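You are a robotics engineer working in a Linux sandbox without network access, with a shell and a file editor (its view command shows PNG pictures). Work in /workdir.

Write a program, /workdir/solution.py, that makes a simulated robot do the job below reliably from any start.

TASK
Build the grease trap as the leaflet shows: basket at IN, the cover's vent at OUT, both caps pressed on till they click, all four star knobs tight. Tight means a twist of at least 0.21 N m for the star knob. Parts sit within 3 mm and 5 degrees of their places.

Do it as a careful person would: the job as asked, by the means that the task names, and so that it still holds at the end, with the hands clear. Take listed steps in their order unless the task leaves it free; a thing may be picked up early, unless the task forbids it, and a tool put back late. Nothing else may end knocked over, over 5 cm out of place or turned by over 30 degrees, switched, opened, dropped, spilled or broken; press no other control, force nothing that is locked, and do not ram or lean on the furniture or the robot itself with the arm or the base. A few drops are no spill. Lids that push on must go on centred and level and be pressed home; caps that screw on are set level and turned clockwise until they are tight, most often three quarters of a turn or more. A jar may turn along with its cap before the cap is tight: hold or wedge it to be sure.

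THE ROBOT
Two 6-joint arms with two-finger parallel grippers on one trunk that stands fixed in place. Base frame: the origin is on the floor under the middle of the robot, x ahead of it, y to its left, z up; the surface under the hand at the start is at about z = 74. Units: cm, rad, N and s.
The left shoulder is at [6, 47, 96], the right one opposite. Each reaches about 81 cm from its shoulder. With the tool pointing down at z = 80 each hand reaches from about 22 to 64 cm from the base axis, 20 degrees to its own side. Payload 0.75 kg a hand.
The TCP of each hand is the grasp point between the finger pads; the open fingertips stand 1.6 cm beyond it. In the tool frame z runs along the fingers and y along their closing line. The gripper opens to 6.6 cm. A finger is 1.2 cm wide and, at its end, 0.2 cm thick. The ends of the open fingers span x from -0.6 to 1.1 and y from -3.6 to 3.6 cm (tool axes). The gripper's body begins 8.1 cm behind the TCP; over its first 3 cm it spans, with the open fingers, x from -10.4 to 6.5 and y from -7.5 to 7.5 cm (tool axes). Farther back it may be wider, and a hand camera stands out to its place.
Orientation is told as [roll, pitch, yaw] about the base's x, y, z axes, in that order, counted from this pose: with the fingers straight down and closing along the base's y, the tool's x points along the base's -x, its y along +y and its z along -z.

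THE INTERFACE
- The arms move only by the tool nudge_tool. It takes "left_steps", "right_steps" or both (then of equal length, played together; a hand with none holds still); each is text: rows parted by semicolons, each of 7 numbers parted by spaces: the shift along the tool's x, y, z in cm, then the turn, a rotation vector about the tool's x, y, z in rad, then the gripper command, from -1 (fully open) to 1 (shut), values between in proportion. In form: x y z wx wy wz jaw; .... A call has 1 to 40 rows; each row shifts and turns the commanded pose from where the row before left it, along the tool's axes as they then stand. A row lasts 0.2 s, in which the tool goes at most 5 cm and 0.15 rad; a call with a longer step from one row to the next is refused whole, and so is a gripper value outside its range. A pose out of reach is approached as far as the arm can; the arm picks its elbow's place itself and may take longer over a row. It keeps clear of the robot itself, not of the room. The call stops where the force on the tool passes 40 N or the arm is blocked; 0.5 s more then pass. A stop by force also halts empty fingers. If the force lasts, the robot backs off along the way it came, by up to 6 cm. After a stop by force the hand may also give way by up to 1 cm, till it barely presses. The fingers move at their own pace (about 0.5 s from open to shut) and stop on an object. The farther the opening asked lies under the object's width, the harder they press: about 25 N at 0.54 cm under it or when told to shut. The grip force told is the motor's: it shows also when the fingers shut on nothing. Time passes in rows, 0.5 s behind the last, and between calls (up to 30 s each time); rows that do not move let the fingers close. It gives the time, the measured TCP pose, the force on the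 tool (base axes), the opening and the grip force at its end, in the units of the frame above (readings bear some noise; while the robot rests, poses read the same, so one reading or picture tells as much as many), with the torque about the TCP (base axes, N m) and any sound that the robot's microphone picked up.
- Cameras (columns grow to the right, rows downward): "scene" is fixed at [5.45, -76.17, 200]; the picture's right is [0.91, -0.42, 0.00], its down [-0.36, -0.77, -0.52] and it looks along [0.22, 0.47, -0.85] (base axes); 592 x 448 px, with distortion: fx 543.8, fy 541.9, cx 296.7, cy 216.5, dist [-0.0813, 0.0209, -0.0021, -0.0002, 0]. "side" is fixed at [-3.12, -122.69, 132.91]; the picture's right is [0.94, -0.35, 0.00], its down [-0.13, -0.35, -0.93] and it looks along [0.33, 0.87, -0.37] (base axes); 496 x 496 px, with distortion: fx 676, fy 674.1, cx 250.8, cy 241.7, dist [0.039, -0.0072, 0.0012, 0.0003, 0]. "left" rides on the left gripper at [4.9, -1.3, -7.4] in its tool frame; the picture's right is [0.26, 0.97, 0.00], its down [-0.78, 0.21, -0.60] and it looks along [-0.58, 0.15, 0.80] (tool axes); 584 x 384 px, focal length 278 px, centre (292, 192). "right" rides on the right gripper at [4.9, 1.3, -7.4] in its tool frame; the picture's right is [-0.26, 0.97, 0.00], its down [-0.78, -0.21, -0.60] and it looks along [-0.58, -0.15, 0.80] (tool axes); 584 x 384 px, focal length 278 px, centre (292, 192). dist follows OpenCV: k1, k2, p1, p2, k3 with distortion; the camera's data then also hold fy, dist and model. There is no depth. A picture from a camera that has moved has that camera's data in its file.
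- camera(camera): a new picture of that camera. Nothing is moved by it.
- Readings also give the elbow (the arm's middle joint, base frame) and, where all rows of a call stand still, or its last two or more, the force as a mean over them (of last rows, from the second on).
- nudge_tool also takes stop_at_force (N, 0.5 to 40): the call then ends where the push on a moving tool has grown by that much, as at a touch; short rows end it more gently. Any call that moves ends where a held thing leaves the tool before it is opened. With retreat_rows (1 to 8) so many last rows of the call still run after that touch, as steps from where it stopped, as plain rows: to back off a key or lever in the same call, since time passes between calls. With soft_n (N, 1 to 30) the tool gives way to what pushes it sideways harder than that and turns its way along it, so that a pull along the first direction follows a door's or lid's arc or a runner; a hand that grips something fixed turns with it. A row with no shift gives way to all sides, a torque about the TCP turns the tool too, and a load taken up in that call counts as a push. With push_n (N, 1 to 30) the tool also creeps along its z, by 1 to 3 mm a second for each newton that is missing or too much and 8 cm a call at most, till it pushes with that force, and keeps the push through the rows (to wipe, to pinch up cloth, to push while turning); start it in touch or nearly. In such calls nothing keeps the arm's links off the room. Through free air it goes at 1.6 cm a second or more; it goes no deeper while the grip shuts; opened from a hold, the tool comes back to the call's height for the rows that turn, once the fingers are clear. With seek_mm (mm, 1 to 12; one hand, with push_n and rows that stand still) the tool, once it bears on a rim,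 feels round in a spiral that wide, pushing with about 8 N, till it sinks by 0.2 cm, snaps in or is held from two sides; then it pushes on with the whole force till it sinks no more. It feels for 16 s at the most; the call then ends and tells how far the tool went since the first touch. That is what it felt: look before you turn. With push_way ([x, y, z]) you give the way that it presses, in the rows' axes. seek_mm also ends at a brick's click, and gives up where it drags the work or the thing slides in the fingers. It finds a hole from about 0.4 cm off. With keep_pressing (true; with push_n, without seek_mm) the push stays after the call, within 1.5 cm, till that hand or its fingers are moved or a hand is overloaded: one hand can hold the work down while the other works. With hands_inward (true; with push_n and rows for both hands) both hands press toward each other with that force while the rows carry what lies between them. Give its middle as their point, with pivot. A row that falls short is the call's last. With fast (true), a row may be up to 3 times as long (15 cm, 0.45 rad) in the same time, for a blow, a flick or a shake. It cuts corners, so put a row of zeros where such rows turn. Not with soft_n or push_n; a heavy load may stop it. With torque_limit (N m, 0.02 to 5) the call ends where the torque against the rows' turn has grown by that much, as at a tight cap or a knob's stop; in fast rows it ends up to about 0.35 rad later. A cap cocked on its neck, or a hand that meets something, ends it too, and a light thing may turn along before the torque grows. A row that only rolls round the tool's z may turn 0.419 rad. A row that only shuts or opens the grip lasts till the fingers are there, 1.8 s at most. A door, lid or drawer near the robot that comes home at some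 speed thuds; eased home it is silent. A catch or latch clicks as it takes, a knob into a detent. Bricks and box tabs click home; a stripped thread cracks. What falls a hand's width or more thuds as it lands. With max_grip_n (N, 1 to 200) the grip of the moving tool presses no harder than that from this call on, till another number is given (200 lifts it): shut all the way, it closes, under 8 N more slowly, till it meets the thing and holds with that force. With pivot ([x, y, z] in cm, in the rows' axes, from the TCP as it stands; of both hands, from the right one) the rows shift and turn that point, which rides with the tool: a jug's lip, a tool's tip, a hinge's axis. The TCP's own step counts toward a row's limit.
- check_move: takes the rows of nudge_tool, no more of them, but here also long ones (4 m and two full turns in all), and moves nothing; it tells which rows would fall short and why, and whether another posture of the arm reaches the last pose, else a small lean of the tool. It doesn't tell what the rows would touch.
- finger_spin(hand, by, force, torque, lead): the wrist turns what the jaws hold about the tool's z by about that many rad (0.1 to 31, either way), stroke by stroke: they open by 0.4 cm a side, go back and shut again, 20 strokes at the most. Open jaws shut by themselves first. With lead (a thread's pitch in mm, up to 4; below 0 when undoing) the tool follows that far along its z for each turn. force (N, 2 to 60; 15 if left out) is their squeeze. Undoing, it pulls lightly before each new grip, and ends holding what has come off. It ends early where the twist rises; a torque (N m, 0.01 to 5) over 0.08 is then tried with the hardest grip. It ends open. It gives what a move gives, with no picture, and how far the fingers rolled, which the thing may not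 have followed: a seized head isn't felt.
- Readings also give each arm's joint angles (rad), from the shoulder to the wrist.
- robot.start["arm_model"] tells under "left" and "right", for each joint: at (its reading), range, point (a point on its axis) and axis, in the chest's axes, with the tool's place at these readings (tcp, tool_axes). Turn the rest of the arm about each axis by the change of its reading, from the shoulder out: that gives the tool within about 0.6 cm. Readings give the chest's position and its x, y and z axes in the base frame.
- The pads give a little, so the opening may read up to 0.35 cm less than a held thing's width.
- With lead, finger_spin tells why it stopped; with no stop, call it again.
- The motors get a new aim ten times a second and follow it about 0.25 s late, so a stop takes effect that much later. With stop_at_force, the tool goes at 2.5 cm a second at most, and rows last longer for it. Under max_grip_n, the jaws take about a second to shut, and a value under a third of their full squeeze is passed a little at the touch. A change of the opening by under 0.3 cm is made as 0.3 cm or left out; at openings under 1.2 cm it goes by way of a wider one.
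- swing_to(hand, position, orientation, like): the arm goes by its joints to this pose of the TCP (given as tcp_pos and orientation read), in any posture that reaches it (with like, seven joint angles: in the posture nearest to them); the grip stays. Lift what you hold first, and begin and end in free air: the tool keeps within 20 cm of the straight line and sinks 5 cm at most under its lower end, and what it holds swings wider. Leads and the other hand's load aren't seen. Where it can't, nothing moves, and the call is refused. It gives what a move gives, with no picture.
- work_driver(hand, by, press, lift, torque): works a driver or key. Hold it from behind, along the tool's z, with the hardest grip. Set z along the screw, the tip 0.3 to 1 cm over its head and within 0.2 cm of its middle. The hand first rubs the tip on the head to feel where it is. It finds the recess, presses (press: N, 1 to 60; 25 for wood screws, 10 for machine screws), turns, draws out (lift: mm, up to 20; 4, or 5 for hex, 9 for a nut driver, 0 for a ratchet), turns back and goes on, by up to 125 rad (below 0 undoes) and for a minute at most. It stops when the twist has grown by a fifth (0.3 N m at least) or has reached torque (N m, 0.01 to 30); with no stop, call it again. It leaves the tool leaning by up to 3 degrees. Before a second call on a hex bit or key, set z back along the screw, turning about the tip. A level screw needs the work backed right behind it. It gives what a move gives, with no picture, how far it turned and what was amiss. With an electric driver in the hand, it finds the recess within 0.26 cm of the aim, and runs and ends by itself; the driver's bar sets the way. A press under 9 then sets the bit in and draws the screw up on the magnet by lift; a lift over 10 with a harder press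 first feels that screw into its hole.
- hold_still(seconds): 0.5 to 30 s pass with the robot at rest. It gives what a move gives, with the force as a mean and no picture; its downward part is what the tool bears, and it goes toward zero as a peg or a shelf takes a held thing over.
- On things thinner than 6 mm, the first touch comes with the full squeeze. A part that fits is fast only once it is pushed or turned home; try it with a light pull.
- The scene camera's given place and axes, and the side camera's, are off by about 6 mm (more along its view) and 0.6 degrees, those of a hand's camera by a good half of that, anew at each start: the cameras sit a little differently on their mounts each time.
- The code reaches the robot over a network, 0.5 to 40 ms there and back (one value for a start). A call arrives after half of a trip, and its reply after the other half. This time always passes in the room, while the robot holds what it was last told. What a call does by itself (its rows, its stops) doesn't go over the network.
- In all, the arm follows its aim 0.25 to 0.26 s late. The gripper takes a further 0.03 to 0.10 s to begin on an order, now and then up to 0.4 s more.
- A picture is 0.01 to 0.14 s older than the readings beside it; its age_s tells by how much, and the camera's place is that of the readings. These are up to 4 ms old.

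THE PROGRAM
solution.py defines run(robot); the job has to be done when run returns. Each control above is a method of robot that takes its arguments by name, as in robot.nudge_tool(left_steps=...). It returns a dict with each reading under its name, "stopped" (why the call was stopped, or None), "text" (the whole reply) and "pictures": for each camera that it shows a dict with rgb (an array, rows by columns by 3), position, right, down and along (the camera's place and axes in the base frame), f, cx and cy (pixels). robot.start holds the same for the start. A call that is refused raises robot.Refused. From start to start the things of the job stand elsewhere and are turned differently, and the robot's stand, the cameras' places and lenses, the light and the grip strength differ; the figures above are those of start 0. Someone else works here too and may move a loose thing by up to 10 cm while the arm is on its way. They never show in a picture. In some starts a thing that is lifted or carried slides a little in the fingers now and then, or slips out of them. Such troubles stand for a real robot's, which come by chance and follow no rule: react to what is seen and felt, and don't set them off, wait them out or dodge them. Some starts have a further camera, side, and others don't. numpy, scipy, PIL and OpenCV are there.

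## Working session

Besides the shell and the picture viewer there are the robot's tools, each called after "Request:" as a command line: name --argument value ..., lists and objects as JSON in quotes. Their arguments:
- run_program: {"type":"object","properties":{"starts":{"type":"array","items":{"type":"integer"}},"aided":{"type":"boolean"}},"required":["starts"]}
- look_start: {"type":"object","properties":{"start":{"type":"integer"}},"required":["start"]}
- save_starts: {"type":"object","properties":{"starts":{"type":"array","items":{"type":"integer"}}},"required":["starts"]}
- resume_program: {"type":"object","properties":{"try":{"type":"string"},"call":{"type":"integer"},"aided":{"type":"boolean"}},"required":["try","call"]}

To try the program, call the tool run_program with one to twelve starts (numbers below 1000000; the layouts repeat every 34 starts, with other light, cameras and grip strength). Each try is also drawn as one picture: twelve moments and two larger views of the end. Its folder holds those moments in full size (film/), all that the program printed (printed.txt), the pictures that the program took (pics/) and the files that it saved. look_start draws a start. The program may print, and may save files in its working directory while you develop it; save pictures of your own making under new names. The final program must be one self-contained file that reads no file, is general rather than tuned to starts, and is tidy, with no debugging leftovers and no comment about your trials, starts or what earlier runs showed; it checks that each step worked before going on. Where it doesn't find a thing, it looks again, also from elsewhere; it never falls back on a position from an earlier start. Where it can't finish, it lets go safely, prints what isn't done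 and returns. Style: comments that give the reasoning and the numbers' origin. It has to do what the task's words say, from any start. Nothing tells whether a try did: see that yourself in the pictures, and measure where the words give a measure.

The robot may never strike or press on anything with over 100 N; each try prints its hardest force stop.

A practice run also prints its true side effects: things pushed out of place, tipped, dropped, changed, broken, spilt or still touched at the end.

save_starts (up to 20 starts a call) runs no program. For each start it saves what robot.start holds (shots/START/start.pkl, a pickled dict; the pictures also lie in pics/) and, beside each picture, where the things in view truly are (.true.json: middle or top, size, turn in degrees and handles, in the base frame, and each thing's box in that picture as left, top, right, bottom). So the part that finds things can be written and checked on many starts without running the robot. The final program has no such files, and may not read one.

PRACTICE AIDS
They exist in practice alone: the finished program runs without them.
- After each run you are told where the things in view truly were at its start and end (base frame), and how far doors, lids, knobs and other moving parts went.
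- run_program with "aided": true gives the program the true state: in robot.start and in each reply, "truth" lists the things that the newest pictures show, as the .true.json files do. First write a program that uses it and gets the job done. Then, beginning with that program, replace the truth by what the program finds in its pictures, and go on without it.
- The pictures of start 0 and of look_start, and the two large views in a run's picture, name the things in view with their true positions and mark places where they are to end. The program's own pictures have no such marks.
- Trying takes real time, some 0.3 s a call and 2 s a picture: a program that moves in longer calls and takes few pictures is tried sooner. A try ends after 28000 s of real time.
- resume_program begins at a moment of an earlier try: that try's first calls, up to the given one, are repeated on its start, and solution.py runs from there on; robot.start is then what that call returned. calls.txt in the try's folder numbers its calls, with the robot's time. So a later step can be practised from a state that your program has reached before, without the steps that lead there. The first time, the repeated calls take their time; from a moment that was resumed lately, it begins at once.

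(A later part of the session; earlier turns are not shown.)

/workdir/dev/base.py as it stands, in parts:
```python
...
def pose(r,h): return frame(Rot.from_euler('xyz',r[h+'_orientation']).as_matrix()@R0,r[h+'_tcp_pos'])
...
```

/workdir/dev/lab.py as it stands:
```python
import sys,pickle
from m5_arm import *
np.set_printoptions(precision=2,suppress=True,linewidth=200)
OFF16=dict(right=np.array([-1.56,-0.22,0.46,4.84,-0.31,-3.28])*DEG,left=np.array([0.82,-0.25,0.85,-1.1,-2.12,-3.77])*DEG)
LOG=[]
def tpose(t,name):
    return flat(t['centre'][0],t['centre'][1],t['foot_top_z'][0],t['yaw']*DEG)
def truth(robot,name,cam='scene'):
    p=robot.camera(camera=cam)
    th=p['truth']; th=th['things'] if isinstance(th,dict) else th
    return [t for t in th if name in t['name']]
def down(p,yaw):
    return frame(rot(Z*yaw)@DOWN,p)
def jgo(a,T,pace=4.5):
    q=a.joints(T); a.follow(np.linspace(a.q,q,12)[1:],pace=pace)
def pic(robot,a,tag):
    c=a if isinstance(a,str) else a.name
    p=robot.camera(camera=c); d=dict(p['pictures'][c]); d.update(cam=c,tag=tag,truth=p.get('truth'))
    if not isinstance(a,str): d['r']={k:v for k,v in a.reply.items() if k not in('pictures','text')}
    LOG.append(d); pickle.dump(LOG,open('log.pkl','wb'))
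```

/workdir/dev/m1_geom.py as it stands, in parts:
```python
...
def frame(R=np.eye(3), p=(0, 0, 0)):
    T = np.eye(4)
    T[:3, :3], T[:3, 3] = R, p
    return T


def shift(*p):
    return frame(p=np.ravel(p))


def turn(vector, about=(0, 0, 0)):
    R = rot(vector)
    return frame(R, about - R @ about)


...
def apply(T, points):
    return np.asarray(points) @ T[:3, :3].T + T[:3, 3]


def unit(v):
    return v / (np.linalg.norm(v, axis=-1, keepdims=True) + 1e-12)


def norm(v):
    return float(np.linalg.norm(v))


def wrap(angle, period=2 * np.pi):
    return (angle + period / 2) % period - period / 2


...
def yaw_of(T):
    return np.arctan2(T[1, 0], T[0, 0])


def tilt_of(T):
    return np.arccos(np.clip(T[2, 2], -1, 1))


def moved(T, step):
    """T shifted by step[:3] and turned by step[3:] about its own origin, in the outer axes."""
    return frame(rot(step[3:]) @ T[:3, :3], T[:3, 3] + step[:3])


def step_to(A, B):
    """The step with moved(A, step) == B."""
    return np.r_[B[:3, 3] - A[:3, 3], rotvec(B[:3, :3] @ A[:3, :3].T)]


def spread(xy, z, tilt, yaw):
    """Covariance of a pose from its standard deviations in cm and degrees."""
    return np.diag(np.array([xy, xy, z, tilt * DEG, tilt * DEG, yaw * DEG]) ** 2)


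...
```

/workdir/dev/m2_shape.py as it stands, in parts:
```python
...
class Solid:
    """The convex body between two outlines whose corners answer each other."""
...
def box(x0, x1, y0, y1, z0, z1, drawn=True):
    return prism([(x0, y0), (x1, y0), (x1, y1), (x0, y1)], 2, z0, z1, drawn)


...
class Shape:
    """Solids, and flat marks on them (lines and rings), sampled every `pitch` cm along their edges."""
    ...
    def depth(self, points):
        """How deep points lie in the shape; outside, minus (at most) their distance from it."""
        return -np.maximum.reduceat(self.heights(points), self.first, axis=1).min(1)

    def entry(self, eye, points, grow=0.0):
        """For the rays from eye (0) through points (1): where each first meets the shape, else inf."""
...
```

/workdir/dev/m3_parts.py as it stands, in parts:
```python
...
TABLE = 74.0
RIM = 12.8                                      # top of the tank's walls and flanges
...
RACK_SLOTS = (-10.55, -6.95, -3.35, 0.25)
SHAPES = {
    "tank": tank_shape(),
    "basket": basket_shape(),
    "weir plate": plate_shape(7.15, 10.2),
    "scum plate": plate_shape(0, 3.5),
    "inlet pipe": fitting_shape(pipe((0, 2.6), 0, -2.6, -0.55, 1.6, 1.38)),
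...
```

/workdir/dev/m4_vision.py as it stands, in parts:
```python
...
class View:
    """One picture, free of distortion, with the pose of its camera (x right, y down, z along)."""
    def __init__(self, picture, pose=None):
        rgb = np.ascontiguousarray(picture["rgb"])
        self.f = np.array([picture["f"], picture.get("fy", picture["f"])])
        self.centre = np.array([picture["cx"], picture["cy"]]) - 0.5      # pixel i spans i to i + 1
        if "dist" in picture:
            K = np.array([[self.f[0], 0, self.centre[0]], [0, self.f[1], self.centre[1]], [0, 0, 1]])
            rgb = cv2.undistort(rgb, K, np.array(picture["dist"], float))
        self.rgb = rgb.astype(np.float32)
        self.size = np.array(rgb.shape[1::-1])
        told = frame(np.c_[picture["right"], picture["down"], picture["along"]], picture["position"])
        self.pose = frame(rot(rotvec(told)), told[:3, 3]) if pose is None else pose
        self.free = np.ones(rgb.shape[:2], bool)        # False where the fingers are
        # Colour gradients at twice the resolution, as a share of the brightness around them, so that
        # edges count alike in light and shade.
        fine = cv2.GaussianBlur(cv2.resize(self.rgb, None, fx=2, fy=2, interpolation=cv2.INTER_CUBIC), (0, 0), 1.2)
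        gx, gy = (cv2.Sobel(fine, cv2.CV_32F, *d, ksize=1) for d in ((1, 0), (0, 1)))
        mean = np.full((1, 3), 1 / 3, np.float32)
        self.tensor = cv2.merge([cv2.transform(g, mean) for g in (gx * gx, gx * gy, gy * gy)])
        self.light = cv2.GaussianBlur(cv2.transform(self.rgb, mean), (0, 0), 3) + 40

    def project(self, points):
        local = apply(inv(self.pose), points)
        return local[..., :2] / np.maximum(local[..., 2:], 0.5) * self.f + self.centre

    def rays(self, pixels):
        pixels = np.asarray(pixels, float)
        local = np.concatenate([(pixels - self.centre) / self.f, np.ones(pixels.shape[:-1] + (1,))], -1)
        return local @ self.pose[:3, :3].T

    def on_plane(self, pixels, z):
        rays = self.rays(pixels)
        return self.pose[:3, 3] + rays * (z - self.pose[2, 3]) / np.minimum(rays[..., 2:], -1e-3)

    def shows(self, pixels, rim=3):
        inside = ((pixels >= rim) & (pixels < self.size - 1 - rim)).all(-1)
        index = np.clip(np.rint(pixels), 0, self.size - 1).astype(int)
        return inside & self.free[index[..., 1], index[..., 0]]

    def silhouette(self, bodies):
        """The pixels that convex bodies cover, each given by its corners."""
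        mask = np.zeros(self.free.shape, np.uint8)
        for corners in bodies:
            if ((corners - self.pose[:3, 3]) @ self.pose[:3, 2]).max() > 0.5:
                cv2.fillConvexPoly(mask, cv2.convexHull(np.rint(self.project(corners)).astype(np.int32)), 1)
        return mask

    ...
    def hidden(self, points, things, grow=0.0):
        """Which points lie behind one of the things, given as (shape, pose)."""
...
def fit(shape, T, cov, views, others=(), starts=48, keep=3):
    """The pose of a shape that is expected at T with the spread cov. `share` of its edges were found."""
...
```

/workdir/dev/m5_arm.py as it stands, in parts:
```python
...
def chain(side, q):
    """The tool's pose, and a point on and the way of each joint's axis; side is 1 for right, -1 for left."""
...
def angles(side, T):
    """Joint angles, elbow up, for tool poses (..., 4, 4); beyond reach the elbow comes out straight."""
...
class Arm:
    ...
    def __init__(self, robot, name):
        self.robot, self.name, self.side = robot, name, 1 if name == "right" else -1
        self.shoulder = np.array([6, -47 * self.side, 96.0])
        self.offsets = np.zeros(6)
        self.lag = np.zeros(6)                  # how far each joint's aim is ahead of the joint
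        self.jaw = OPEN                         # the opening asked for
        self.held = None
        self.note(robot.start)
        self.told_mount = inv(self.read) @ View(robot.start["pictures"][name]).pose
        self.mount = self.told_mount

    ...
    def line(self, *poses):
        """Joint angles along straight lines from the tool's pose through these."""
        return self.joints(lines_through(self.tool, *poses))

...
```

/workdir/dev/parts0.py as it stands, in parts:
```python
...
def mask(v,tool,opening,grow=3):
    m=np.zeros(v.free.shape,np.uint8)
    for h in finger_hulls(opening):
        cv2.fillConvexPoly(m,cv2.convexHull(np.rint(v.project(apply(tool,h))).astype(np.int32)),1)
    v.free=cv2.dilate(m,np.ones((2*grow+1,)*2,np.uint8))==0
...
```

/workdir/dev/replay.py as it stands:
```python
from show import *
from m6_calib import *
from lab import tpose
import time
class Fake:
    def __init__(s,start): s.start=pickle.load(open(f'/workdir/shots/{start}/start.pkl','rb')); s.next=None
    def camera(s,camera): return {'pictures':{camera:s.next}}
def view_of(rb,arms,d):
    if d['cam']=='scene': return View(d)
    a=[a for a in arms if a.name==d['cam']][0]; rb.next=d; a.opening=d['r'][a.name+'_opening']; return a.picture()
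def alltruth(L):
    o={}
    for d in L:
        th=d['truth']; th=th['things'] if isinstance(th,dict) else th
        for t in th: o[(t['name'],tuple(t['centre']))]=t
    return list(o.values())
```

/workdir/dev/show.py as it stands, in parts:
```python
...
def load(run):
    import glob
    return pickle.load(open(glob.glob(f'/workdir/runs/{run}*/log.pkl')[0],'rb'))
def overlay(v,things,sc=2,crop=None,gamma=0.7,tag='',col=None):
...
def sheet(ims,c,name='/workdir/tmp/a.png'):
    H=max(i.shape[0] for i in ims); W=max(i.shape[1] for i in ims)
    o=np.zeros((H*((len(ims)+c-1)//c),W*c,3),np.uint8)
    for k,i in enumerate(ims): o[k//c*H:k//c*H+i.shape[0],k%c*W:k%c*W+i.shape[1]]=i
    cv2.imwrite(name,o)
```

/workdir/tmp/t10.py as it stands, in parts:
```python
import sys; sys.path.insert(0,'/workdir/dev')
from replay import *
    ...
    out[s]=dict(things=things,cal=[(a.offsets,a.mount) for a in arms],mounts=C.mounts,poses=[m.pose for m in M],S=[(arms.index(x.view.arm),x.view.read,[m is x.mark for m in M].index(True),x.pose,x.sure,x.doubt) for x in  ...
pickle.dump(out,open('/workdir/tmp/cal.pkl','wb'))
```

```bash
cd /workdir; export OMP_NUM_THREADS=1 OPENBLAS_NUM_THREADS=1; cat > tmp/t11.py <<'E'
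import sys; sys.path.insert(0,'/workdir/dev')
from replay import *
from scipy.optimize import least_squares
D=pickle.load(open('/workdir/tmp/cal.pkl','rb'))
def sq(A):
    w,v=np.linalg.eigh((A+A.T)/2); return (v*np.sqrt(np.maximum(w,0)))@v.T
for s,d in D.items():
    n=len(d['poses']); S=[x for x in d['S'] if x[5]<20]; W=[sq(x[4]) for x in S]; names=[t[0] for t in d['things']]
    def res(x,use):
        r=[]; e=x[24+6*n:]*use
        for (a,read,m,rel,_,_),w in zip(S,W):
            side=2*a-1; q=angles(side,read)+d['cal'][a][0]+x[12*a:12*a+6]
            T,P,Ax=chain(side,q)
            hand=(P[3]+T[:3,3])/2
            lever=lambda j,pts:sum(wt*np.cross(p-P[j],-Z)@Ax[j] for wt,p in pts)
            q=q+np.array([0,e[3]*lever(1,[(1,hand),(.7,P[2])])/70,e[4]*lever(2,[(1,hand)])/30,e[5]*lever(3,[(1,hand)])/10,e[5]*lever(4,[(1,hand)])/10,0])*DEG
            cam=chain(side,q)[0]@moved(d['cal'][a][1],x[12*a+6:12*a+12])
            rel=rel.copy(); rel[:3,3]*=1+e[0 if names[m]=='tank' else 1 if names[m]=='cover' else 2]/100
            r.append(w@step_to(rel,inv(cam)@moved(d['poses'][m],x[24+6*m:30+6*m])))
        for a in(0,1): r+= [sq(d['mounts'][a][1])@step_to(moved(d['cal'][a][1],x[12*a+6:12*a+12]),d['mounts'][a][0]),x[12*a:12*a+6]]
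        for m in range(n):
            o=step_to(d['things'][m][1],moved(d['poses'][m],x[24+6*m:30+6*m])); k=names[m] in('tank',)
            r.append(o/[3,3,.3,.3*DEG if k else DEG,.3*DEG if k else DEG,3*DEG])
        return np.r_[np.concatenate(r),x[24+6*n:]/3]
    for use in([0]*6,[1,1,1,0,0,0],[1]*6):
        o=least_squares(res,np.zeros(30+6*n),args=(np.array(use),),max_nfev=4); x=o.x
        print(s,round(2*o.cost),x[-6:],'tank',step_to(d['things'][0][1],moved(d['poses'][0],x[24:30]))/[1,1,1,DEG,DEG,DEG],'covz',step_to(d['things'][names.index('cover')][1],moved(d['poses'][names.index('cover')],x[24+6*names.index('cover'):][:6]))[2].round(2))
E
python tmp/t11.py
```

```text
0 127 [0. 0. 0. 0. 0. 0.] tank [-0.12 -0.21  0.27  0.05  0.06 -0.65] covz 0.16
0 124 [-0.05 -0.23  0.01  0.    0.    0.  ] tank [-0.15 -0.19  0.29  0.06  0.07 -0.64] covz 0.23
0 124 [-0.05 -0.23  0.01 -0.    0.   -0.  ] tank [-0.15 -0.19  0.29  0.06  0.07 -0.64] covz 0.23
8 219 [0. 0. 0. 0. 0. 0.] tank [ 0.23 -0.26  0.49  0.04 -0.29 -0.21] covz 0.42
8 217 [-0.02 -0.14  0.13  0.    0.    0.  ] tank [ 0.23 -0.24  0.5   0.05 -0.29 -0.2 ] covz 0.45
8 209 [-0.08 -0.22  0.03  0.08 -0.33 -0.03] tank [ 0.14 -0.24  0.52  0.05 -0.24 -0.21] covz 0.46
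11 202 [0. 0. 0. 0. 0. 0.] tank [-0.56  0.33  0.02  0.16  0.35 -0.06] covz -0.12
11 188 [0.3  0.06 0.46 0.   0.   0.  ] tank [-0.47  0.33 -0.05  0.16  0.32 -0.06] covz -0.1
11 187 [ 0.29  0.08  0.47 -0.08  0.04 -0.03] tank [-0.44  0.32 -0.06  0.16  0.32 -0.06] covz -0.13
12 207 [0. 0. 0. 0. 0. 0.] tank [-0.24 -0.37  0.25  0.22  0.1   0.17] covz 0.24
12 196 [-0.21 -0.22  0.28  0.    0.    0.  ] tank [-0.28 -0.32  0.3   0.22  0.11  0.2 ] covz 0.28
12 192 [-0.22 -0.23  0.3   0.09  0.19 -0.02] tank [-0.26 -0.31  0.34  0.23  0.07  0.2 ] covz 0.33
14 211 [0. 0. 0. 0. 0. 0.] tank [ 0.78 -0.57  0.11 -0.02  0.18 -0.7 ] covz -0.09
14 198 [ 0.19 -0.19  0.39  0.    0.    0.  ] tank [ 0.79 -0.55  0.08 -0.02  0.16 -0.67] covz -0.02
14 194 [ 0.2  -0.15  0.44 -0.15  0.02 -0.06] tank [ 0.85 -0.55  0.07 -0.02  0.17 -0.67] covz -0.05
21 123 [0. 0. 0. 0. 0. 0.] tank [ 0.66 -0.83  0.28 -0.01  0.13 -0.91] covz 0.11
21 121 [ 0.   -0.02  0.28  0.    0.    0.  ] tank [ 0.67 -0.82  0.28 -0.    0.13 -0.91] covz 0.12
21 114 [ 0.04 -0.    0.28  0.14 -0.04  0.1 ] tank [ 0.6  -0.83  0.26  0.01  0.14 -0.93] covz 0.11
27 211 [0. 0. 0. 0. 0. 0.] tank [ 0.29 -0.01  0.26 -0.05 -0.   -0.64] covz 0.06
27 200 [-0.33 -0.15  0.14  0.    0.    0.  ] tank [ 0.22  0.03  0.33 -0.04  0.03 -0.63] covz 0.06
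27 188 [-0.44 -0.28  0.06  0.17 -0.11 -0.1 ] tank [ 0.17  0.04  0.42 -0.04  0.01 -0.62] covz 0.16
31 245 [0. 0. 0. 0. 0. 0.] tank [-0.57 -0.59  0.06 -0.21  0.15 -1.1 ] covz -0.24
31 226 [-0.09 -0.21  0.63  0.    0.    0.  ] tank [-0.59 -0.54  0.08 -0.19  0.15 -1.08] covz -0.19
31 224 [-0.1  -0.24  0.59  0.01 -0.21  0.01] tank [-0.63 -0.54  0.08 -0.18  0.19 -1.07] covz -0.2
```

```bash
cd /workdir; export OMP_NUM_THREADS=1 OPENBLAS_NUM_THREADS=1; rm -f tmp/a.png; cat > tmp/t12.py <<'E'
import sys; sys.path.insert(0,'/workdir/dev')
from replay import *
D=pickle.load(open('/workdir/tmp/cal.pkl','rb'))
from collections import defaultdict
acc=defaultdict(list)
NM={'grease trap tank':'tank','strainer basket':'basket','grease trap cover':'cover','lid board':'board'}
for s,dd in D.items():
    L=pickle.load(open(f'/workdir/runs/013_start{s}/log.pkl','rb')); rb=Fake(s); arms=[Arm(rb,h) for h in('left','right')]
    for a,c in zip(arms,dd['cal']): a.offsets,a.mount=c
    W=dd['poses'][0]@inv(dd['things'][0][1]); W[2,3]-=0.1
    th=[(NM.get(t['name'],t['name']),W@tpose(t,''),t) for t in alltruth(L) if NM.get(t['name'],t['name']) in SHAPES]
    for d in L:
        v=view_of(rb,arms,d)
        if d['cam']=='scene': continue
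        for n,T,t in th:
            sh=SHAPES[n]
            if n=='outlet tee': pts=apply(W,np.array(t['centre'])+np.random.randn(30,3)*.3)
            else:
                if t['tilt']>8: continue
                if n=='board': pts=apply(T,np.random.uniform(-1,1,(200,3))*[13,15,0]+[0,0,.9])
                else:
                    m=cv2.erode(v.silhouette([apply(T,x.corners) for x in sh.solids]),np.ones((5,5),np.uint8)); px=np.argwhere(m)[:,::-1]
                    if len(px)<10: continue
                    px=px[np.random.randint(len(px),size=40)]; e=v.pose[:3,3]; far=e+v.rays(px)
                    k=sh.entry(apply(inv(T),e),apply(inv(T),far)); ok=np.isfinite(k); pts=e+(far-e)[ok]*k[ok,None]
            if not len(pts): continue
            px=v.project(pts); ok=v.shows(px)&~v.hidden(pts,[(SHAPES[a],b) for a,b,c in th if b is not T and a!='outlet tee'],0.1)&((pts-v.pose[:3,3])@v.pose[:3,2]>5)
            px=px[ok].round().astype(int); sm=cv2.GaussianBlur(v.rgb,(0,0),1)
            for c in sm[px[:,1],px[:,0]]: acc[n].append((s*2+(d['cam']=='left'),*c))
pickle.dump(dict(acc),open('/workdir/tmp/col.pkl','wb'))
im=np.full((700,900,3),255,np.uint8)
COL={'tank':(255,0,0),'cover':(255,160,0),'basket':(0,120,255),'scum plate':(0,200,200),'weir plate':(200,0,200),'inlet pipe':(120,120,120),'outlet tee':(0,0,0),'star knob':(60,0,90),'rodding cap':(0,0,255),'vent cap':(0,160,0),'board':(130,180,210)}
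for n,a in acc.items():
    a=np.array(a)[:,1:]+10; u=np.log(a[:,0]/a[:,1]); w=np.log(a[:,2]/a[:,1])
    print(n.ljust(12),len(a),'R/G',np.percentile(u,[3,20,50,80,97]),'B/G',np.percentile(w,[3,20,50,80,97]),'val',np.percentile(a.mean(1)-10,[3,20,50,80,97]).round())
    k=np.random.randint(len(a),size=700)
    for x,y in zip(u[k],w[k]): cv2.circle(im,(int(350+x*400),int(200-y*350)),1,COL[n],-1)
for g in np.arange(-1.5,1.6,.25): cv2.line(im,(int(350+g*400),0),(int(350+g*400),700),(220,220,220)); cv2.line(im,(0,int(200-g*350)),(900,int(200-g*350)),(220,220,220))
cv2.circle(im,(350,200),4,(0,0,0),1); cv2.imwrite('/workdir/tmp/a.png',im)
b=np.array(acc['board'])
for k in np.unique(b[:,0]):
    c=np.median(b[b[:,0]==k,1:],0)+10; print(int(k),c.mean().round(),np.log(c[[0,2]]/c[1]),end='; ')
E
python tmp/t12.py
```

```text
tank         3888 R/G [-0.46 -0.36 -0.26 -0.19 -0.03] B/G [-0.02  0.12  0.18  0.26  0.33] val [ 13.  32.  74. 135. 176.]
weir plate   5361 R/G [-0.05  0.    0.03  0.07  0.16] B/G [-0.25 -0.11 -0.05 -0.01  0.02] val [ 71. 109. 153. 196. 241.]
scum plate   3512 R/G [0.08 0.18 0.26 0.32 0.37] B/G [-1.6  -1.28 -1.03 -0.68 -0.4 ] val [ 47.  69.  93. 121. 194.]
cover        2977 R/G [-0.31 -0.25 -0.2  -0.15  0.02] B/G [-0.01  0.08  0.14  0.18  0.23] val [ 57. 131. 153. 178. 246.]
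board        3666 R/G [0.02 0.11 0.13 0.16 0.19] B/G [-0.37 -0.31 -0.27 -0.24 -0.16] val [122. 155. 172. 193. 226.]
inlet pipe   2213 R/G [-0.1  -0.04 -0.02  0.02  0.06] B/G [-0.1  -0.04  0.02  0.06  0.1 ] val [ 31.  78. 119. 172. 212.]
rodding cap  1210 R/G [0.52 0.71 0.93 1.04 1.12] B/G [-0.26 -0.14 -0.07 -0.01  0.04] val [ 53.  92. 113. 133. 180.]
vent cap     1552 R/G [-0.74 -0.66 -0.56 -0.45 -0.32] B/G [-0.64 -0.56 -0.5  -0.41 -0.31] val [ 48.  95. 114. 134. 180.]
basket       913 R/G [0.29 0.48 0.64 0.72 0.96] B/G [-1.05 -0.88 -0.73 -0.39 -0.15] val [ 35.  55.  83. 116. 175.]
outlet tee   997 R/G [-0.08 -0.02  0.02  0.1   0.26] B/G [-0.37 -0.15 -0.02  0.04  0.09] val [ 13.  31.  50.  69. 116.]
star knob    4205 R/G [-0.05 -0.02  0.    0.05  0.12] B/G [-0.17 -0.05  0.    0.05  0.08] val [ 28.  50.  74.  94. 126.]
0 155.0 [ 0.13 -0.19]; 1 166.0 [ 0.15 -0.23]; 16 164.0 [ 0.07 -0.22]; 17 178.0 [ 0.13 -0.26]; 22 206.0 [ 0.1  -0.29]; 23 230.0 [ 0.08 -0.29]; 24 189.0 [ 0.13 -0.24]; 25 195.0 [ 0.14 -0.25]; 28 178.0 [ 0.2  -0.36]; 29 175.0 [ 0.16 -0.34]; 42 178.0 [ 0.14 -0.28]; 43 177.0 [ 0.18 -0.31]; 54 180.0 [ 0.15 -0.24]; 55 171.0 [ 0.12 -0.21]; 62 202.0 [ 0.12 -0.26]; 63 194.0 [ 0.13 -0.27]; 
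```

View /workdir/tmp/a.png

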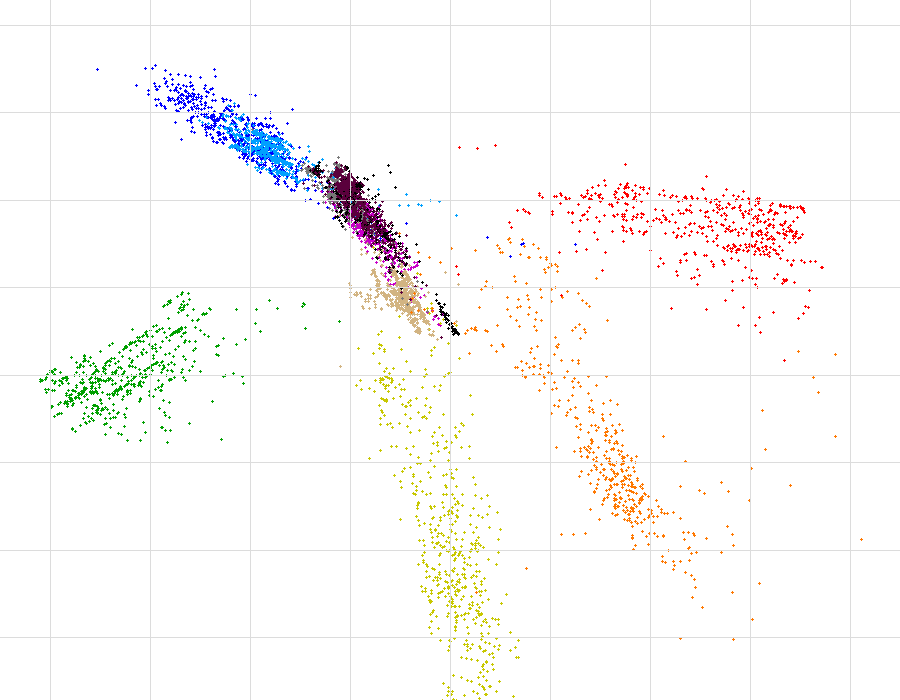

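```bash
cd /workdir; export OMP_NUM_THREADS=1 OPENBLAS_NUM_THREADS=1; rm -f tmp/a.png; cat > tmp/t13.py <<'E'
import sys; sys.path.insert(0,'/workdir/dev')
from replay import *
D=pickle.load(open('/workdir/tmp/cal.pkl','rb'))
def colours(v):
    r,g,b=np.log(cv2.GaussianBlur(v.rgb,(0,0),0.8)+10).transpose(2,0,1)
    u,w,value=r-g,b-g,v.rgb.mean(2)
    px=np.indices(v.free.shape)[::-1].transpose(1,2,0)
    x,y,_=v.on_plane(px,TABLE).transpose(2,0,1)
    zone=v.free&(x>20)&(x<80)&(np.abs(y)<72)
    warm=u-w
    woody=zone&(warm>0.15)&(warm<0.65)&(u>0)&(value>60)
    if woody.sum()<100: return {}
    tone,light=np.percentile(warm[woody],40),np.percentile(value[woody],60)
    wood=woody&(warm>0.62*tone)&(value>0.6*light)
    wood=cv2.morphologyEx(wood.astype(np.uint8),cv2.MORPH_OPEN,np.ones((5,5),np.uint8))
    table=np.zeros_like(wood); cv2.fillConvexPoly(table,cv2.convexHull(cv2.findNonZero(wood)),1)
    grey=(table>0)&(warm>-0.2)&(u>-0.2)&(u<0.3)&v.free
    print(round(tone,2),round(light),end='; ')
    return dict(table=table>0,wood=wood>0,pale=grey&(warm<0.45*tone)&(value>0.5*light),dark=grey&(warm<0.9*tone)&(value<0.58*light),blue=warm<-0.2,green=(u<-0.2)&(w<-0.2),red=(u>0.5)&(w>-0.35*u),orange=(u>0.33)&(w<-0.3*u)&(w>-1.9*u),yellow=(w<-0.5)&(w<-2.3*u)&(u>0))
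C=dict(table=(90,110,120),wood=(130,180,210),pale=(255,255,255),dark=(0,0,0),blue=(255,80,0),green=(0,200,0),red=(0,0,255),orange=(0,128,255),yellow=(0,255,255))
ims=[]
for s,ks in ((0,(0,6,9,18)),(11,(0,9,15,18)),(14,(0,6,15,17)),(31,(0,9,15,18)),(27,(0,6,15,18))):
    dd=D[s]; L=pickle.load(open(f'/workdir/runs/013_start{s}/log.pkl','rb')); rb=Fake(s); arms=[Arm(rb,h) for h in('left','right')]
    for a,c in zip(arms,dd['cal']): a.offsets,a.mount=c
    for k in ks:
        v=view_of(rb,arms,L[k]); im=(v.rgb[:,:,::-1]*.4+60).astype(np.uint8)
        for n,m in colours(v).items(): im[m&v.free]=C[n]
        ims.append(cv2.resize(im,(390,256),interpolation=cv2.INTER_AREA))
sheet(ims,4)
E
python tmp/t13.py
```

```text
0.21 176; 0.22 174; 0.21 165; 0.22 175; 0.21 211; 0.25 228; 0.24 202; 0.26 211; 0.31 167; 0.32 175; 0.37 180; 0.34 179; 0.23 178; 0.26 183; 0.26 181; 0.29 183; 0.21 152; 0.2 160; 0.24 167; 0.27 170; 
```

View /workdir/tmp/a.png

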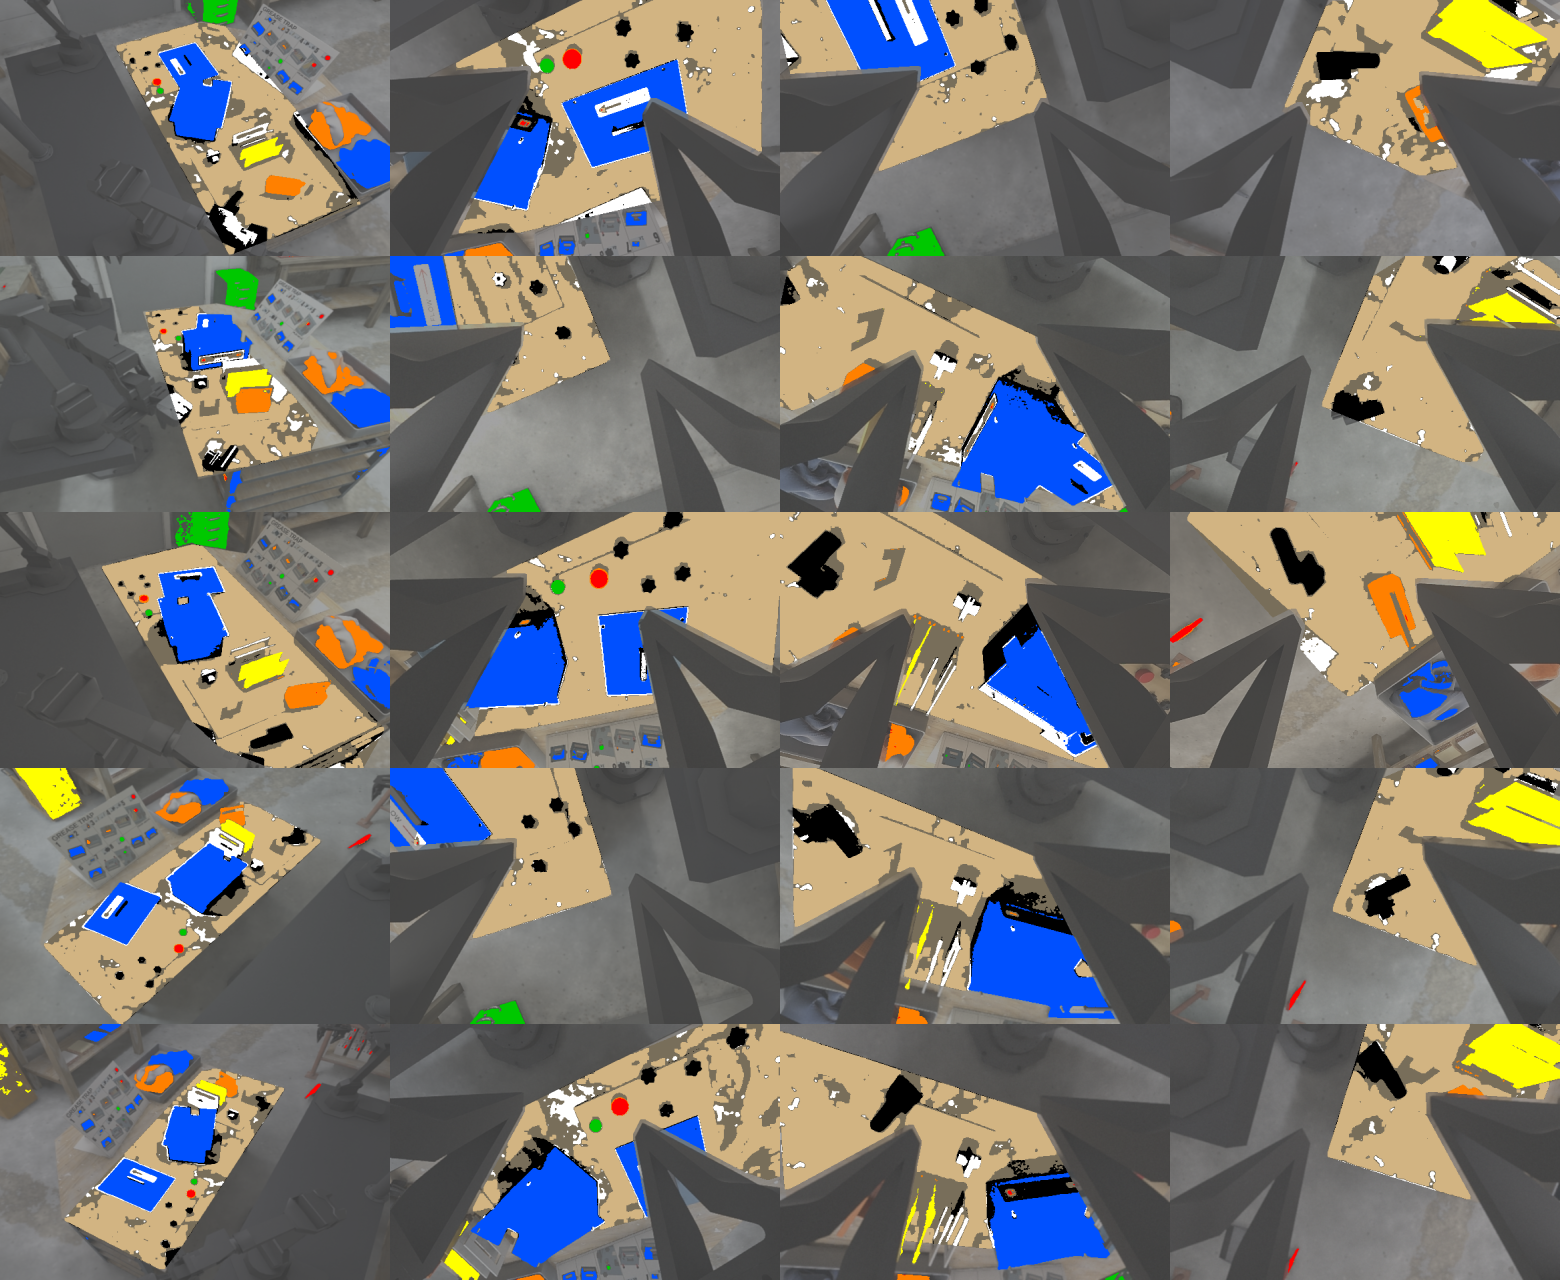

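```bash
cd /workdir; export OMP_NUM_THREADS=1 OPENBLAS_NUM_THREADS=1; cat > dev/m7_find.py <<'E'
from m6_calib import *
# ======================================================================================
# Finding: a part's colour tells where it is, its outline how it lies, its edges the exact pose.
# ======================================================================================


def rest_poses(shape, turns):
    """The ways in which a shape with this many like sides can lie on the plane z = 0."""
    grid = shape.middle + shape.half * np.random.default_rng(0).uniform(-1, 1, (20000, 3))
    weight = grid[shape.depth(grid) > 0].mean(0)
    planes = ConvexHull(shape.corners).equations
    heights = -(planes[:, :3] @ weight + planes[:, 3])
    downs, poses = [], []
    for k in np.argsort(heights):
        down = planes[k, :3]
        # It stays on a face if its centre of weight is over that face, or all but.
        if ((planes[:, :3] @ (weight + heights[k] * down) + planes[:, 3]).max() < 0.02
                and all(down @ rot(Z * n * 2 * np.pi / turns) @ d < 0.97 for d in downs for n in range(turns))):
            downs.append(down)
            axis = unit(np.cross(down, -Z)) if abs(down[2]) < 0.9999 else X
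            poses.append(frame(rot(axis * np.arccos(np.clip(-down[2], -1, 1))), -planes[k, 3] * Z))
    return poses


class Kind:
    """What a sort of thing looks like. It is the same after 1 / turns of a turn about its z."""

    def __init__(self, name, colour, turns, tumbles=True, painted=None):
        self.name, self.colour, self.turns, self.shape = name, colour, turns, SHAPES[name]
        self.rests = rest_poses(self.shape, turns) if tumbles else [np.eye(4)]
        self.bodies = [solid.corners for solid in self.shape.solids]
        self.painted = painted or self.bodies


def rack_slot(k):
    return shift(RACK_SLOTS[k], 7.5, 0.8)


RACK_STAND = shift(-8.0, -9.0, 2.0)
PLATES = ("weir plate", "weir plate", "scum plate", "scum plate")       # as they come in the rack
SHAPES["full rack"] = Shape(SHAPES["rack"].solids + [Solid(*(apply(rack_slot(k), end) for end in solid.ends))
                                                     for k, name in enumerate(PLATES)
                                                     for solid in SHAPES[name].solids], 0.7)
KINDS = {kind.name: kind for kind in (
    Kind("tank", "blue", 1, False, [solid.corners for solid in (box(-13, 13, -8, 8, 0, RIM),
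                                                                 box(-13, 13, -9.9, 9.9, RIM - 0.4, RIM))]),
    Kind("cover", "blue", 1, False),
    Kind("full rack", "yellow", 1, False, [solid.corners for solid in SHAPES["full rack"].solids[-6:]]),
    Kind("rack", "plywood", 1, False), Kind("board", "plywood", 2, False),
    Kind("basket", "orange", 2), Kind("weir plate", "pale", 2), Kind("scum plate", "yellow", 2),
    Kind("inlet pipe", "grey", 2), Kind("outlet tee", "dark", 1), Kind("star knob", "dark", 6),
    Kind("rodding cap", "red", 12), Kind("vent cap", "green", 12))}


def in_work_area(points):
    """The hands reach no farther; the leaflet and the box of cloths with their like colours lie beyond."""
    return (points[..., 0] > 20) & (points[..., 0] < 77) & (np.abs(points[..., 1]) < 72)


def colours(view):
    """Masks by colour ratios, which neither shade nor exposure changes. The limits lie midway between the
    kit's colours; the greys are told from the table's wood as this picture shows it."""
    r, g, b = np.log(cv2.GaussianBlur(view.rgb, (0, 0), 0.8) + 10).transpose(2, 0, 1)
    red, blue, warm, value = r - g, b - g, r - b, view.rgb.mean(2)
    masks = {"blue": warm < -0.2, "green": (red < -0.2) & (blue < -0.2), "red": (red > 0.5) & (blue > -0.35 * red),
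             "orange": (red > 0.33) & (blue < -0.3 * red) & (blue > -1.9 * red),
             "yellow": (red > 0) & (blue < -0.5) & (blue < -2.3 * red)}
    spots = view.on_plane(np.indices(value.shape)[::-1].transpose(1, 2, 0), TABLE)
    wood = view.free & in_work_area(spots) & (warm > 0.15) & (warm < 0.65) & (red > 0) & (value > 60)
    tone, light = (np.percentile(warm[wood], 40), np.percentile(value[wood], 60)) if wood.any() else (0.25, 180)
    wood &= (warm > 0.62 * tone) & (value > 0.6 * light)
    wood = cv2.morphologyEx(wood.astype(np.uint8), cv2.MORPH_OPEN, np.ones((5, 5), np.uint8))
    table = np.zeros_like(wood)                 # the floor beyond it is grey as well
    if wood.any():
        cv2.fillConvexPoly(table, cv2.convexHull(cv2.findNonZero(wood)), 1)
        masks["plywood"] = (wood > 0) & (cv2.blur(blue, (5, 5)) < np.percentile(blue[wood > 0], 75) - 0.07)
    masks["table"] = table > 0
    plain = masks["table"] & (warm > -0.2) & (red > -0.2) & (red < 0.3)
    masks["grey"] = plain & ((warm < 0.45 * tone) | (warm < 0.9 * tone) & (value < 0.58 * light))
    masks["dark"], masks["pale"] = masks["grey"] & (value < 0.8 * light), masks["grey"] & (value > 0.6 * light)
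    return masks


class Outlines:
    """Where a picture has a kind's colour, and where it would if the thing were there."""

    def __init__(self, view, kind, others):
        self.view, self.kind = view, kind
        if view.colours is None:
            view.colours = colours(view)
        solids = [apply(T, solid.corners) for shape, T in others for solid in shape.solids
                  if np.ptp(solid.corners, axis=0)[:2].min() < 27]         # things lie on the boards, not behind
        self.known = view.free & (cv2.dilate(view.silhouette(solids), np.ones((5, 5), np.uint8)) == 0)
        if kind.colour in ("dark", "grey", "pale"):
            self.known &= view.colours["table"]
        self.mask = self.known & view.colours.get(kind.colour, False)

    def cover(self, T):
        """The shares of the outline at T that can be seen, and of this, that has the colour."""
        outline = self.view.silhouette([apply(T, corners) for corners in self.kind.painted]) > 0
        seen = (outline & self.known).sum()
        return seen / max(outline.sum(), 1), (outline & self.mask).sum() / max(seen, 1)

    def guesses(self, keep):
        """For each patch of colour, the poses at rest whose outlines match it best."""
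        view, kind = self.view, self.kind
        corners = np.vstack(kind.painted)
        middle, radius = (corners.min(0) + corners.max(0)) / 2, norm(np.ptp(corners, axis=0)) / 2
        floor = TABLE + (0.0 if kind.name in ("tank", "full rack", "rack", "board") else 0.4)
        rests = [turn(Z * yaw) @ rest for rest in kind.rests for yaw in np.arange(0, 2 * np.pi / (
            kind.turns if abs(rest[2, 2]) > 0.99 else 1) - 0.01, np.pi / 12)]
        joined = cv2.dilate(self.mask.astype(np.uint8), np.ones((31, 31) if kind.colour == "plywood" else (3, 3)))
        count, labels, stats, centres = cv2.connectedComponentsWithStats(joined)
        for k in 1 + np.argsort(-stats[1:, cv2.CC_STAT_AREA]):
            spot = view.on_plane(centres[k], floor + apply(kind.rests[0], middle)[2])
            size = radius * view.f[0] / ((spot - view.pose[:3, 3]) @ view.pose[:3, 2])
            blob = self.mask & (labels == k)
            if not in_work_area(spot) or not 0.25 * size ** 2 < blob.sum() < 9 * size ** 2 or size < 5:
                continue
            # Patch and outlines are drawn at a scale that makes the thing 40 pixels across.
            scale = 20 / size
            warp = np.c_[scale * np.eye(2), 48 - scale * centres[k]]
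            patch, known = (cv2.warpAffine(cv2.GaussianBlur(a.astype(np.float32), (0, 0), 0.4 / scale), warp, (97, 97))
                            for a in (blob, self.known))
            scored = []
            for rest in rests:
                height = floor + apply(rest, middle)[2]
                at = view.on_plane(centres[k], height) - rest[:3, :3] @ middle
                outline = np.zeros((61, 61), np.uint8)
                for body in kind.painted:
                    pixels = (view.project(body @ rest[:3, :3].T + at) - centres[k]) * scale + 30
                    cv2.fillConvexPoly(outline, cv2.convexHull(np.rint(16 * pixels).astype(np.int32)), 1, shift=4)
                both, seen = (cv2.matchTemplate(a, outline.astype(np.float32), cv2.TM_CCORR) for a in (patch, known))
                _, overlap, _, best = cv2.minMaxLoc(both / (seen + patch.sum() - both + 0.1 * (outline.sum() - seen)))
                at = view.on_plane(centres[k] + (np.array(best) - 18) / scale, height) - rest[:3, :3] @ middle
                scored.append((overlap, frame(rest[:3, :3], at)))
            scored.sort(key=lambda entry: -entry[0])
            yield from (T for overlap, T in scored[:keep] if overlap > 0.3)


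def find(kind, view, others, more_views=()):
    """The best fit of a thing of this kind, none of the others, that the view shows; or None."""
    outlines, best = Outlines(view, kind, others), None
    loose = len(kind.rests) > 1
    cov = spread(0.3 + 0.05 * kind.shape.radius, 0.5, 7 if loose else 1, 7)
    if view.arm is None or not view.arm.calibrated:
        cov = cov + (spread(0.8, 0.5, 0.7, 0) if view.arm is None else spread(2, 2, 4, 0))
    for T in outlines.guesses(6 if loose else 4):
        found = fit(kind.shape, T, cov, [view], others, keep=2)
        if found and more_views:
            found = fit(kind.shape, found.pose, cov, [view, *more_views], others, keep=2)
        if found and found.count > 25:
            seen, coloured = outlines.cover(found.pose)
            found.merit = found.share * min(coloured, 0.85) * min(seen / 0.6, 1)
            if found.share > 0.33 and seen > 0.35 and coloured > 0.55 and (best is None or found.merit > best.merit):
                best = found
    return best
E
python - <<'E'
s=open('/workdir/dev/m4_vision.py').read()
s=s.replace("""        self.free = np.ones(rgb.shape[:2], bool)        # False where the fingers are
""","""        self.free = np.ones(rgb.shape[:2], bool)        # False where the fingers are
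        self.arm = self.colours = None
""")
open('/workdir/dev/m4_vision.py','w').write(s)
s=open('/workdir/dev/m5_arm.py').read()
s=s.replace("""        self.offsets = np.zeros(6)
""","""        self.offsets, self.calibrated = np.zeros(6), False
""")
open('/workdir/dev/m5_arm.py','w').write(s)
E
sed -i 's/from m6_calib import/from m7_find import/' dev/replay.py
cat > tmp/t14.py <<'E'
import sys; sys.path.insert(0,'/workdir/dev')
from replay import *
for k in KINDS.values():
    if len(k.rests)>1: print(k.name,[(round(tilt_of(r)/DEG),*(-r[2,:2]).round(2).tolist()) for r in k.rests])
D=pickle.load(open('/workdir/tmp/cal.pkl','rb'))
NM={'tank':'grease trap tank','basket':'strainer basket','cover':'grease trap cover','board':'lid board','full rack':'trap parts board'}
def err(n,T,th,W):
    c=[t for t in th if t['name']==NM.get(n,n)]
    if not c: return '?'
    T=inv(W)@T; m=apply(T,SHAPES[n].middle); t=min(c,key=lambda t:norm(m-t['centre']))
    return f"{m-t['centre']} y{wrap(yaw_of(T)-t['yaw']*DEG,2*np.pi/KINDS[n].turns)/DEG:.0f} t{tilt_of(T)/DEG:.0f}/{t['tilt']}"
if __name__=='__main__':
  for s,dd in D.items():
    L=pickle.load(open(f'/workdir/runs/013_start{s}/log.pkl','rb')); th=alltruth(L)
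    v=View(L[0]); others=[]
    for n in('tank','cover','full rack','board'):
        t0=time.time(); f=find(KINDS[n],v,others)
        if f: others.append((SHAPES[n],f.pose)); print(s,n,f'{f.share:.2f} {f.merit:.2f}',err(n,f.pose,th,np.eye(4)),f'{time.time()-t0:.1f}s')
        else: print(s,n,'none')
E
python tmp/t14.py
```

```text
basket [(90, 1.0, -0.0), (0, -0.0, -0.0), (90, -0.0, -1.0), (180, -0.0, -0.0)]
weir plate [(90, 1.0, -0.0), (0, -0.0, -0.0), (180, -0.0, -0.0), (90, -0.0, 1.0)]
scum plate [(90, 1.0, -0.0), (180, -0.0, -0.0), (0, -0.0, -0.0), (90, -0.0, 1.0)]
inlet pipe [(90, -0.44, 0.9), (90, 0.44, 0.9), (90, -0.0, 1.0), (90, -1.0, -0.0), (133, -0.73, -0.0), (114, -0.82, 0.4), (114, 0.82, 0.4), (26, -0.44, -0.0), (0, -0.0, -0.0), (61, -0.72, 0.49), (61, 0.72, 0.49), (180, -0.0, -0.0)]
outlet tee [(90, -0.33, -0.94), (90, -0.33, 0.94), (90, -0.97, -0.26), (90, -0.97, 0.26), (58, 0.71, -0.46), (58, 0.71, 0.46), (54, 0.79, -0.21), (54, 0.79, 0.21), (90, 1.0, -0.0), (157, -0.39, -0.0), (125, 0.81, -0.15), (125, 0.81, 0.15), (0, -0.0, -0.0)]
star knob [(180, -0.0, -0.0), (0, -0.0, -0.0), (39, 0.45, 0.45), (39, 0.16, 0.61), (90, 0.87, 0.5), (90, 0.5, 0.87)]
rodding cap [(180, -0.0, -0.0), (0, -0.0, -0.0), (90, 0.71, -0.71), (54, 0.57, -0.57)]
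vent cap [(0, -0.0, -0.0), (180, -0.0, -0.0), (90, -0.26, -0.97)]
0 tank 0.56 0.47 [-0.45 -0.69 -0.55] y-0 t0/0 0.3s
0 cover 0.65 0.53 [-0.61 -1.28  0.1 ] y-0 t0/0 0.1s
0 full rack 0.56 0.47 [-0.47 -0.79  0.74] y-0 t1/0 0.2s
0 board 0.72 0.31 [-0.07 -0.05 -1.64] y0 t1/0 0.1s
8 tank 0.56 0.45 [-0.27  0.17 -0.07] y-0 t1/0 0.3s
8 cover 0.65 0.55 [-0.27 -0.09  0.04] y-1 t1/0 0.1s
8 full rack 0.47 0.40 [-0.56  0.19  0.94] y-0 t1/0 0.2s
8 board 0.58 0.34 [-0.54 -0.88  0.24] y-2 t2/0 0.1s
11 tank none
11 cover 0.34 0.29 [ -6.41 -15.1    0.44] y110 t2/0 0.1s
11 full rack 0.55 0.41 [0.39 0.67 1.29] y-0 t1/0 0.2s
11 board none
12 tank 0.51 0.43 [-0.2   0.28  0.38] y0 t0/0 0.6s
12 cover 0.64 0.54 [-0.21  0.39  0.4 ] y-0 t0/0 0.1s
12 full rack none
12 board 0.64 0.31 [-0.09  0.41 -0.76] y0 t2/0 0.1s
14 tank 0.53 0.45 [ 0.22  1.57 -0.51] y-0 t1/0 0.3s
14 cover 0.64 0.50 [ 0.03  1.58 -0.21] y-0 t1/0 0.1s
14 full rack 0.58 0.49 [0.02 1.36 0.76] y0 t0/0 0.2s
14 board 0.47 0.24 [ 0.26  1.6  -0.25] y-1 t0/0 0.1s
21 tank none
21 cover none
21 full rack 0.64 0.54 [ 0.91 -1.12  1.05] y1 t1/0 0.2s
21 board none
27 tank 0.46 0.39 [-0.31  0.31 -0.28] y-1 t0/0 0.6s
27 cover 0.58 0.49 [-0.19  0.44 -0.03] y-0 t1/0 0.1s
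27 full rack none
27 board 0.58 0.44 [-0.08  0.3  -0.37] y-0 t0/0 0.1s
31 tank 0.41 0.35 [-0.68 -1.35  0.28] y-1 t0/0 0.6s
31 cover 0.59 0.50 [-0.52 -1.32  0.13] y-0 t2/0 0.1s
31 full rack 0.52 0.35 [-0.93 -1.55  1.86] y-1 t1/0 0.2s
31 board 0.53 0.45 [-0.43 -1.3   0.09] y-0 t0/0 0.1s
```

```bash
cd /workdir; export OMP_NUM_THREADS=1 OPENBLAS_NUM_THREADS=1; rm -f tmp/a.png; cat > tmp/t15.py <<'E'
import sys; sys.path.insert(0,'/workdir/dev')
from replay import *
ims=[]
for s,n in((11,'tank'),(21,'tank'),(12,'full rack'),(27,'full rack')):
    L=pickle.load(open(f'/workdir/runs/013_start{s}/log.pkl','rb')); v=View(L[0]); k=KINDS[n]
    o=Outlines(v,k,[]); G=list(o.guesses(4))
    for T in G:
        f=fit(k.shape,T,spread(1.4,.7,1.2,7),[v],keep=2); print(s,T[:3,3],yaw_of(T)/DEG,f.pose[:3,3],round(yaw_of(f.pose)/DEG),round(f.share,2),np.array(o.cover(f.pose)))
    v.free=o.mask.copy(); w=View(L[0]); im=overlay(v,[],1.3)
    for T in G[:2]:
        c=cv2.findContours(v.silhouette([apply(T,b) for b in k.painted]),0,1)[0]; cv2.drawContours(im,[(x*1.3).astype(int) for x in c],-1,(0,255,0))
    ims.append(im[:450])
sheet(ims,2)
E
python tmp/t15.py
```

```text
11 [62.93  5.61 74.  ] 0.0 [60.81  6.14 75.47] -2 0.2 [1.   0.76]
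11 [62.93  5.61 74.  ] 180.0 [61.09  6.67 75.29] 175 0.18 [1.   0.77]
11 [62.05  5.85 74.  ] 165.0 [61.24  9.05 74.1 ] 169 0.22 [1.   0.77]
11 [62.05  5.85 74.  ] -15.000000000000046 [60.98  9.81 73.7 ] -9 0.21 [1.   0.76]
21 [54.59  7.83 74.  ] 0.0 [54.32  7.78 73.44] -4 0.22 [1.   0.85]
21 [54.59  7.83 74.  ] 180.0 [54.57  7.36 73.22] 172 0.2 [1.   0.84]
21 [56.35  7.57 74.  ] 165.0 [54.66  7.74 73.02] 172 0.19 [1.   0.84]
21 [56.35  7.57 74.  ] -15.000000000000046 [54.52  7.92 73.3 ] -5 0.22 [1.   0.85]
12 [ 70.37 -39.93  74.  ] 74.99999999999999 [ 70.62 -40.26  73.91] 80 0.18 [1.   0.52]
12 [ 55.07 -39.04  74.  ] -105.00000000000004 [ 54.78 -39.18  74.  ] -90 0.55 [1.  0.5]
12 [ 69.3  -35.39  74.  ] 105.0 [ 69.54 -35.83  74.13] 111 0.18 [1.   0.51]
12 [ 55.62 -42.26  74.  ] -75.00000000000003 [ 54.82 -39.28  73.89] -90 0.54 [1.  0.5]
27 [ 70.86 -29.31  74.  ] 74.99999999999999 [ 71.06 -28.17  74.66] 84 0.2 [1.   0.54]
27 [ 55.57 -28.42  74.  ] -105.00000000000004 [ 55.48 -28.77  73.34] -95 0.49 [1.   0.53]
27 [ 70.82 -26.45  74.  ] 90.0 [ 71.52 -23.85  73.12] 86 0.26 [1.   0.26]
27 [ 55.82 -29.55  74.  ] -90.00000000000001 [ 55.51 -28.84  73.28] -95 0.5 [1.   0.53]
```

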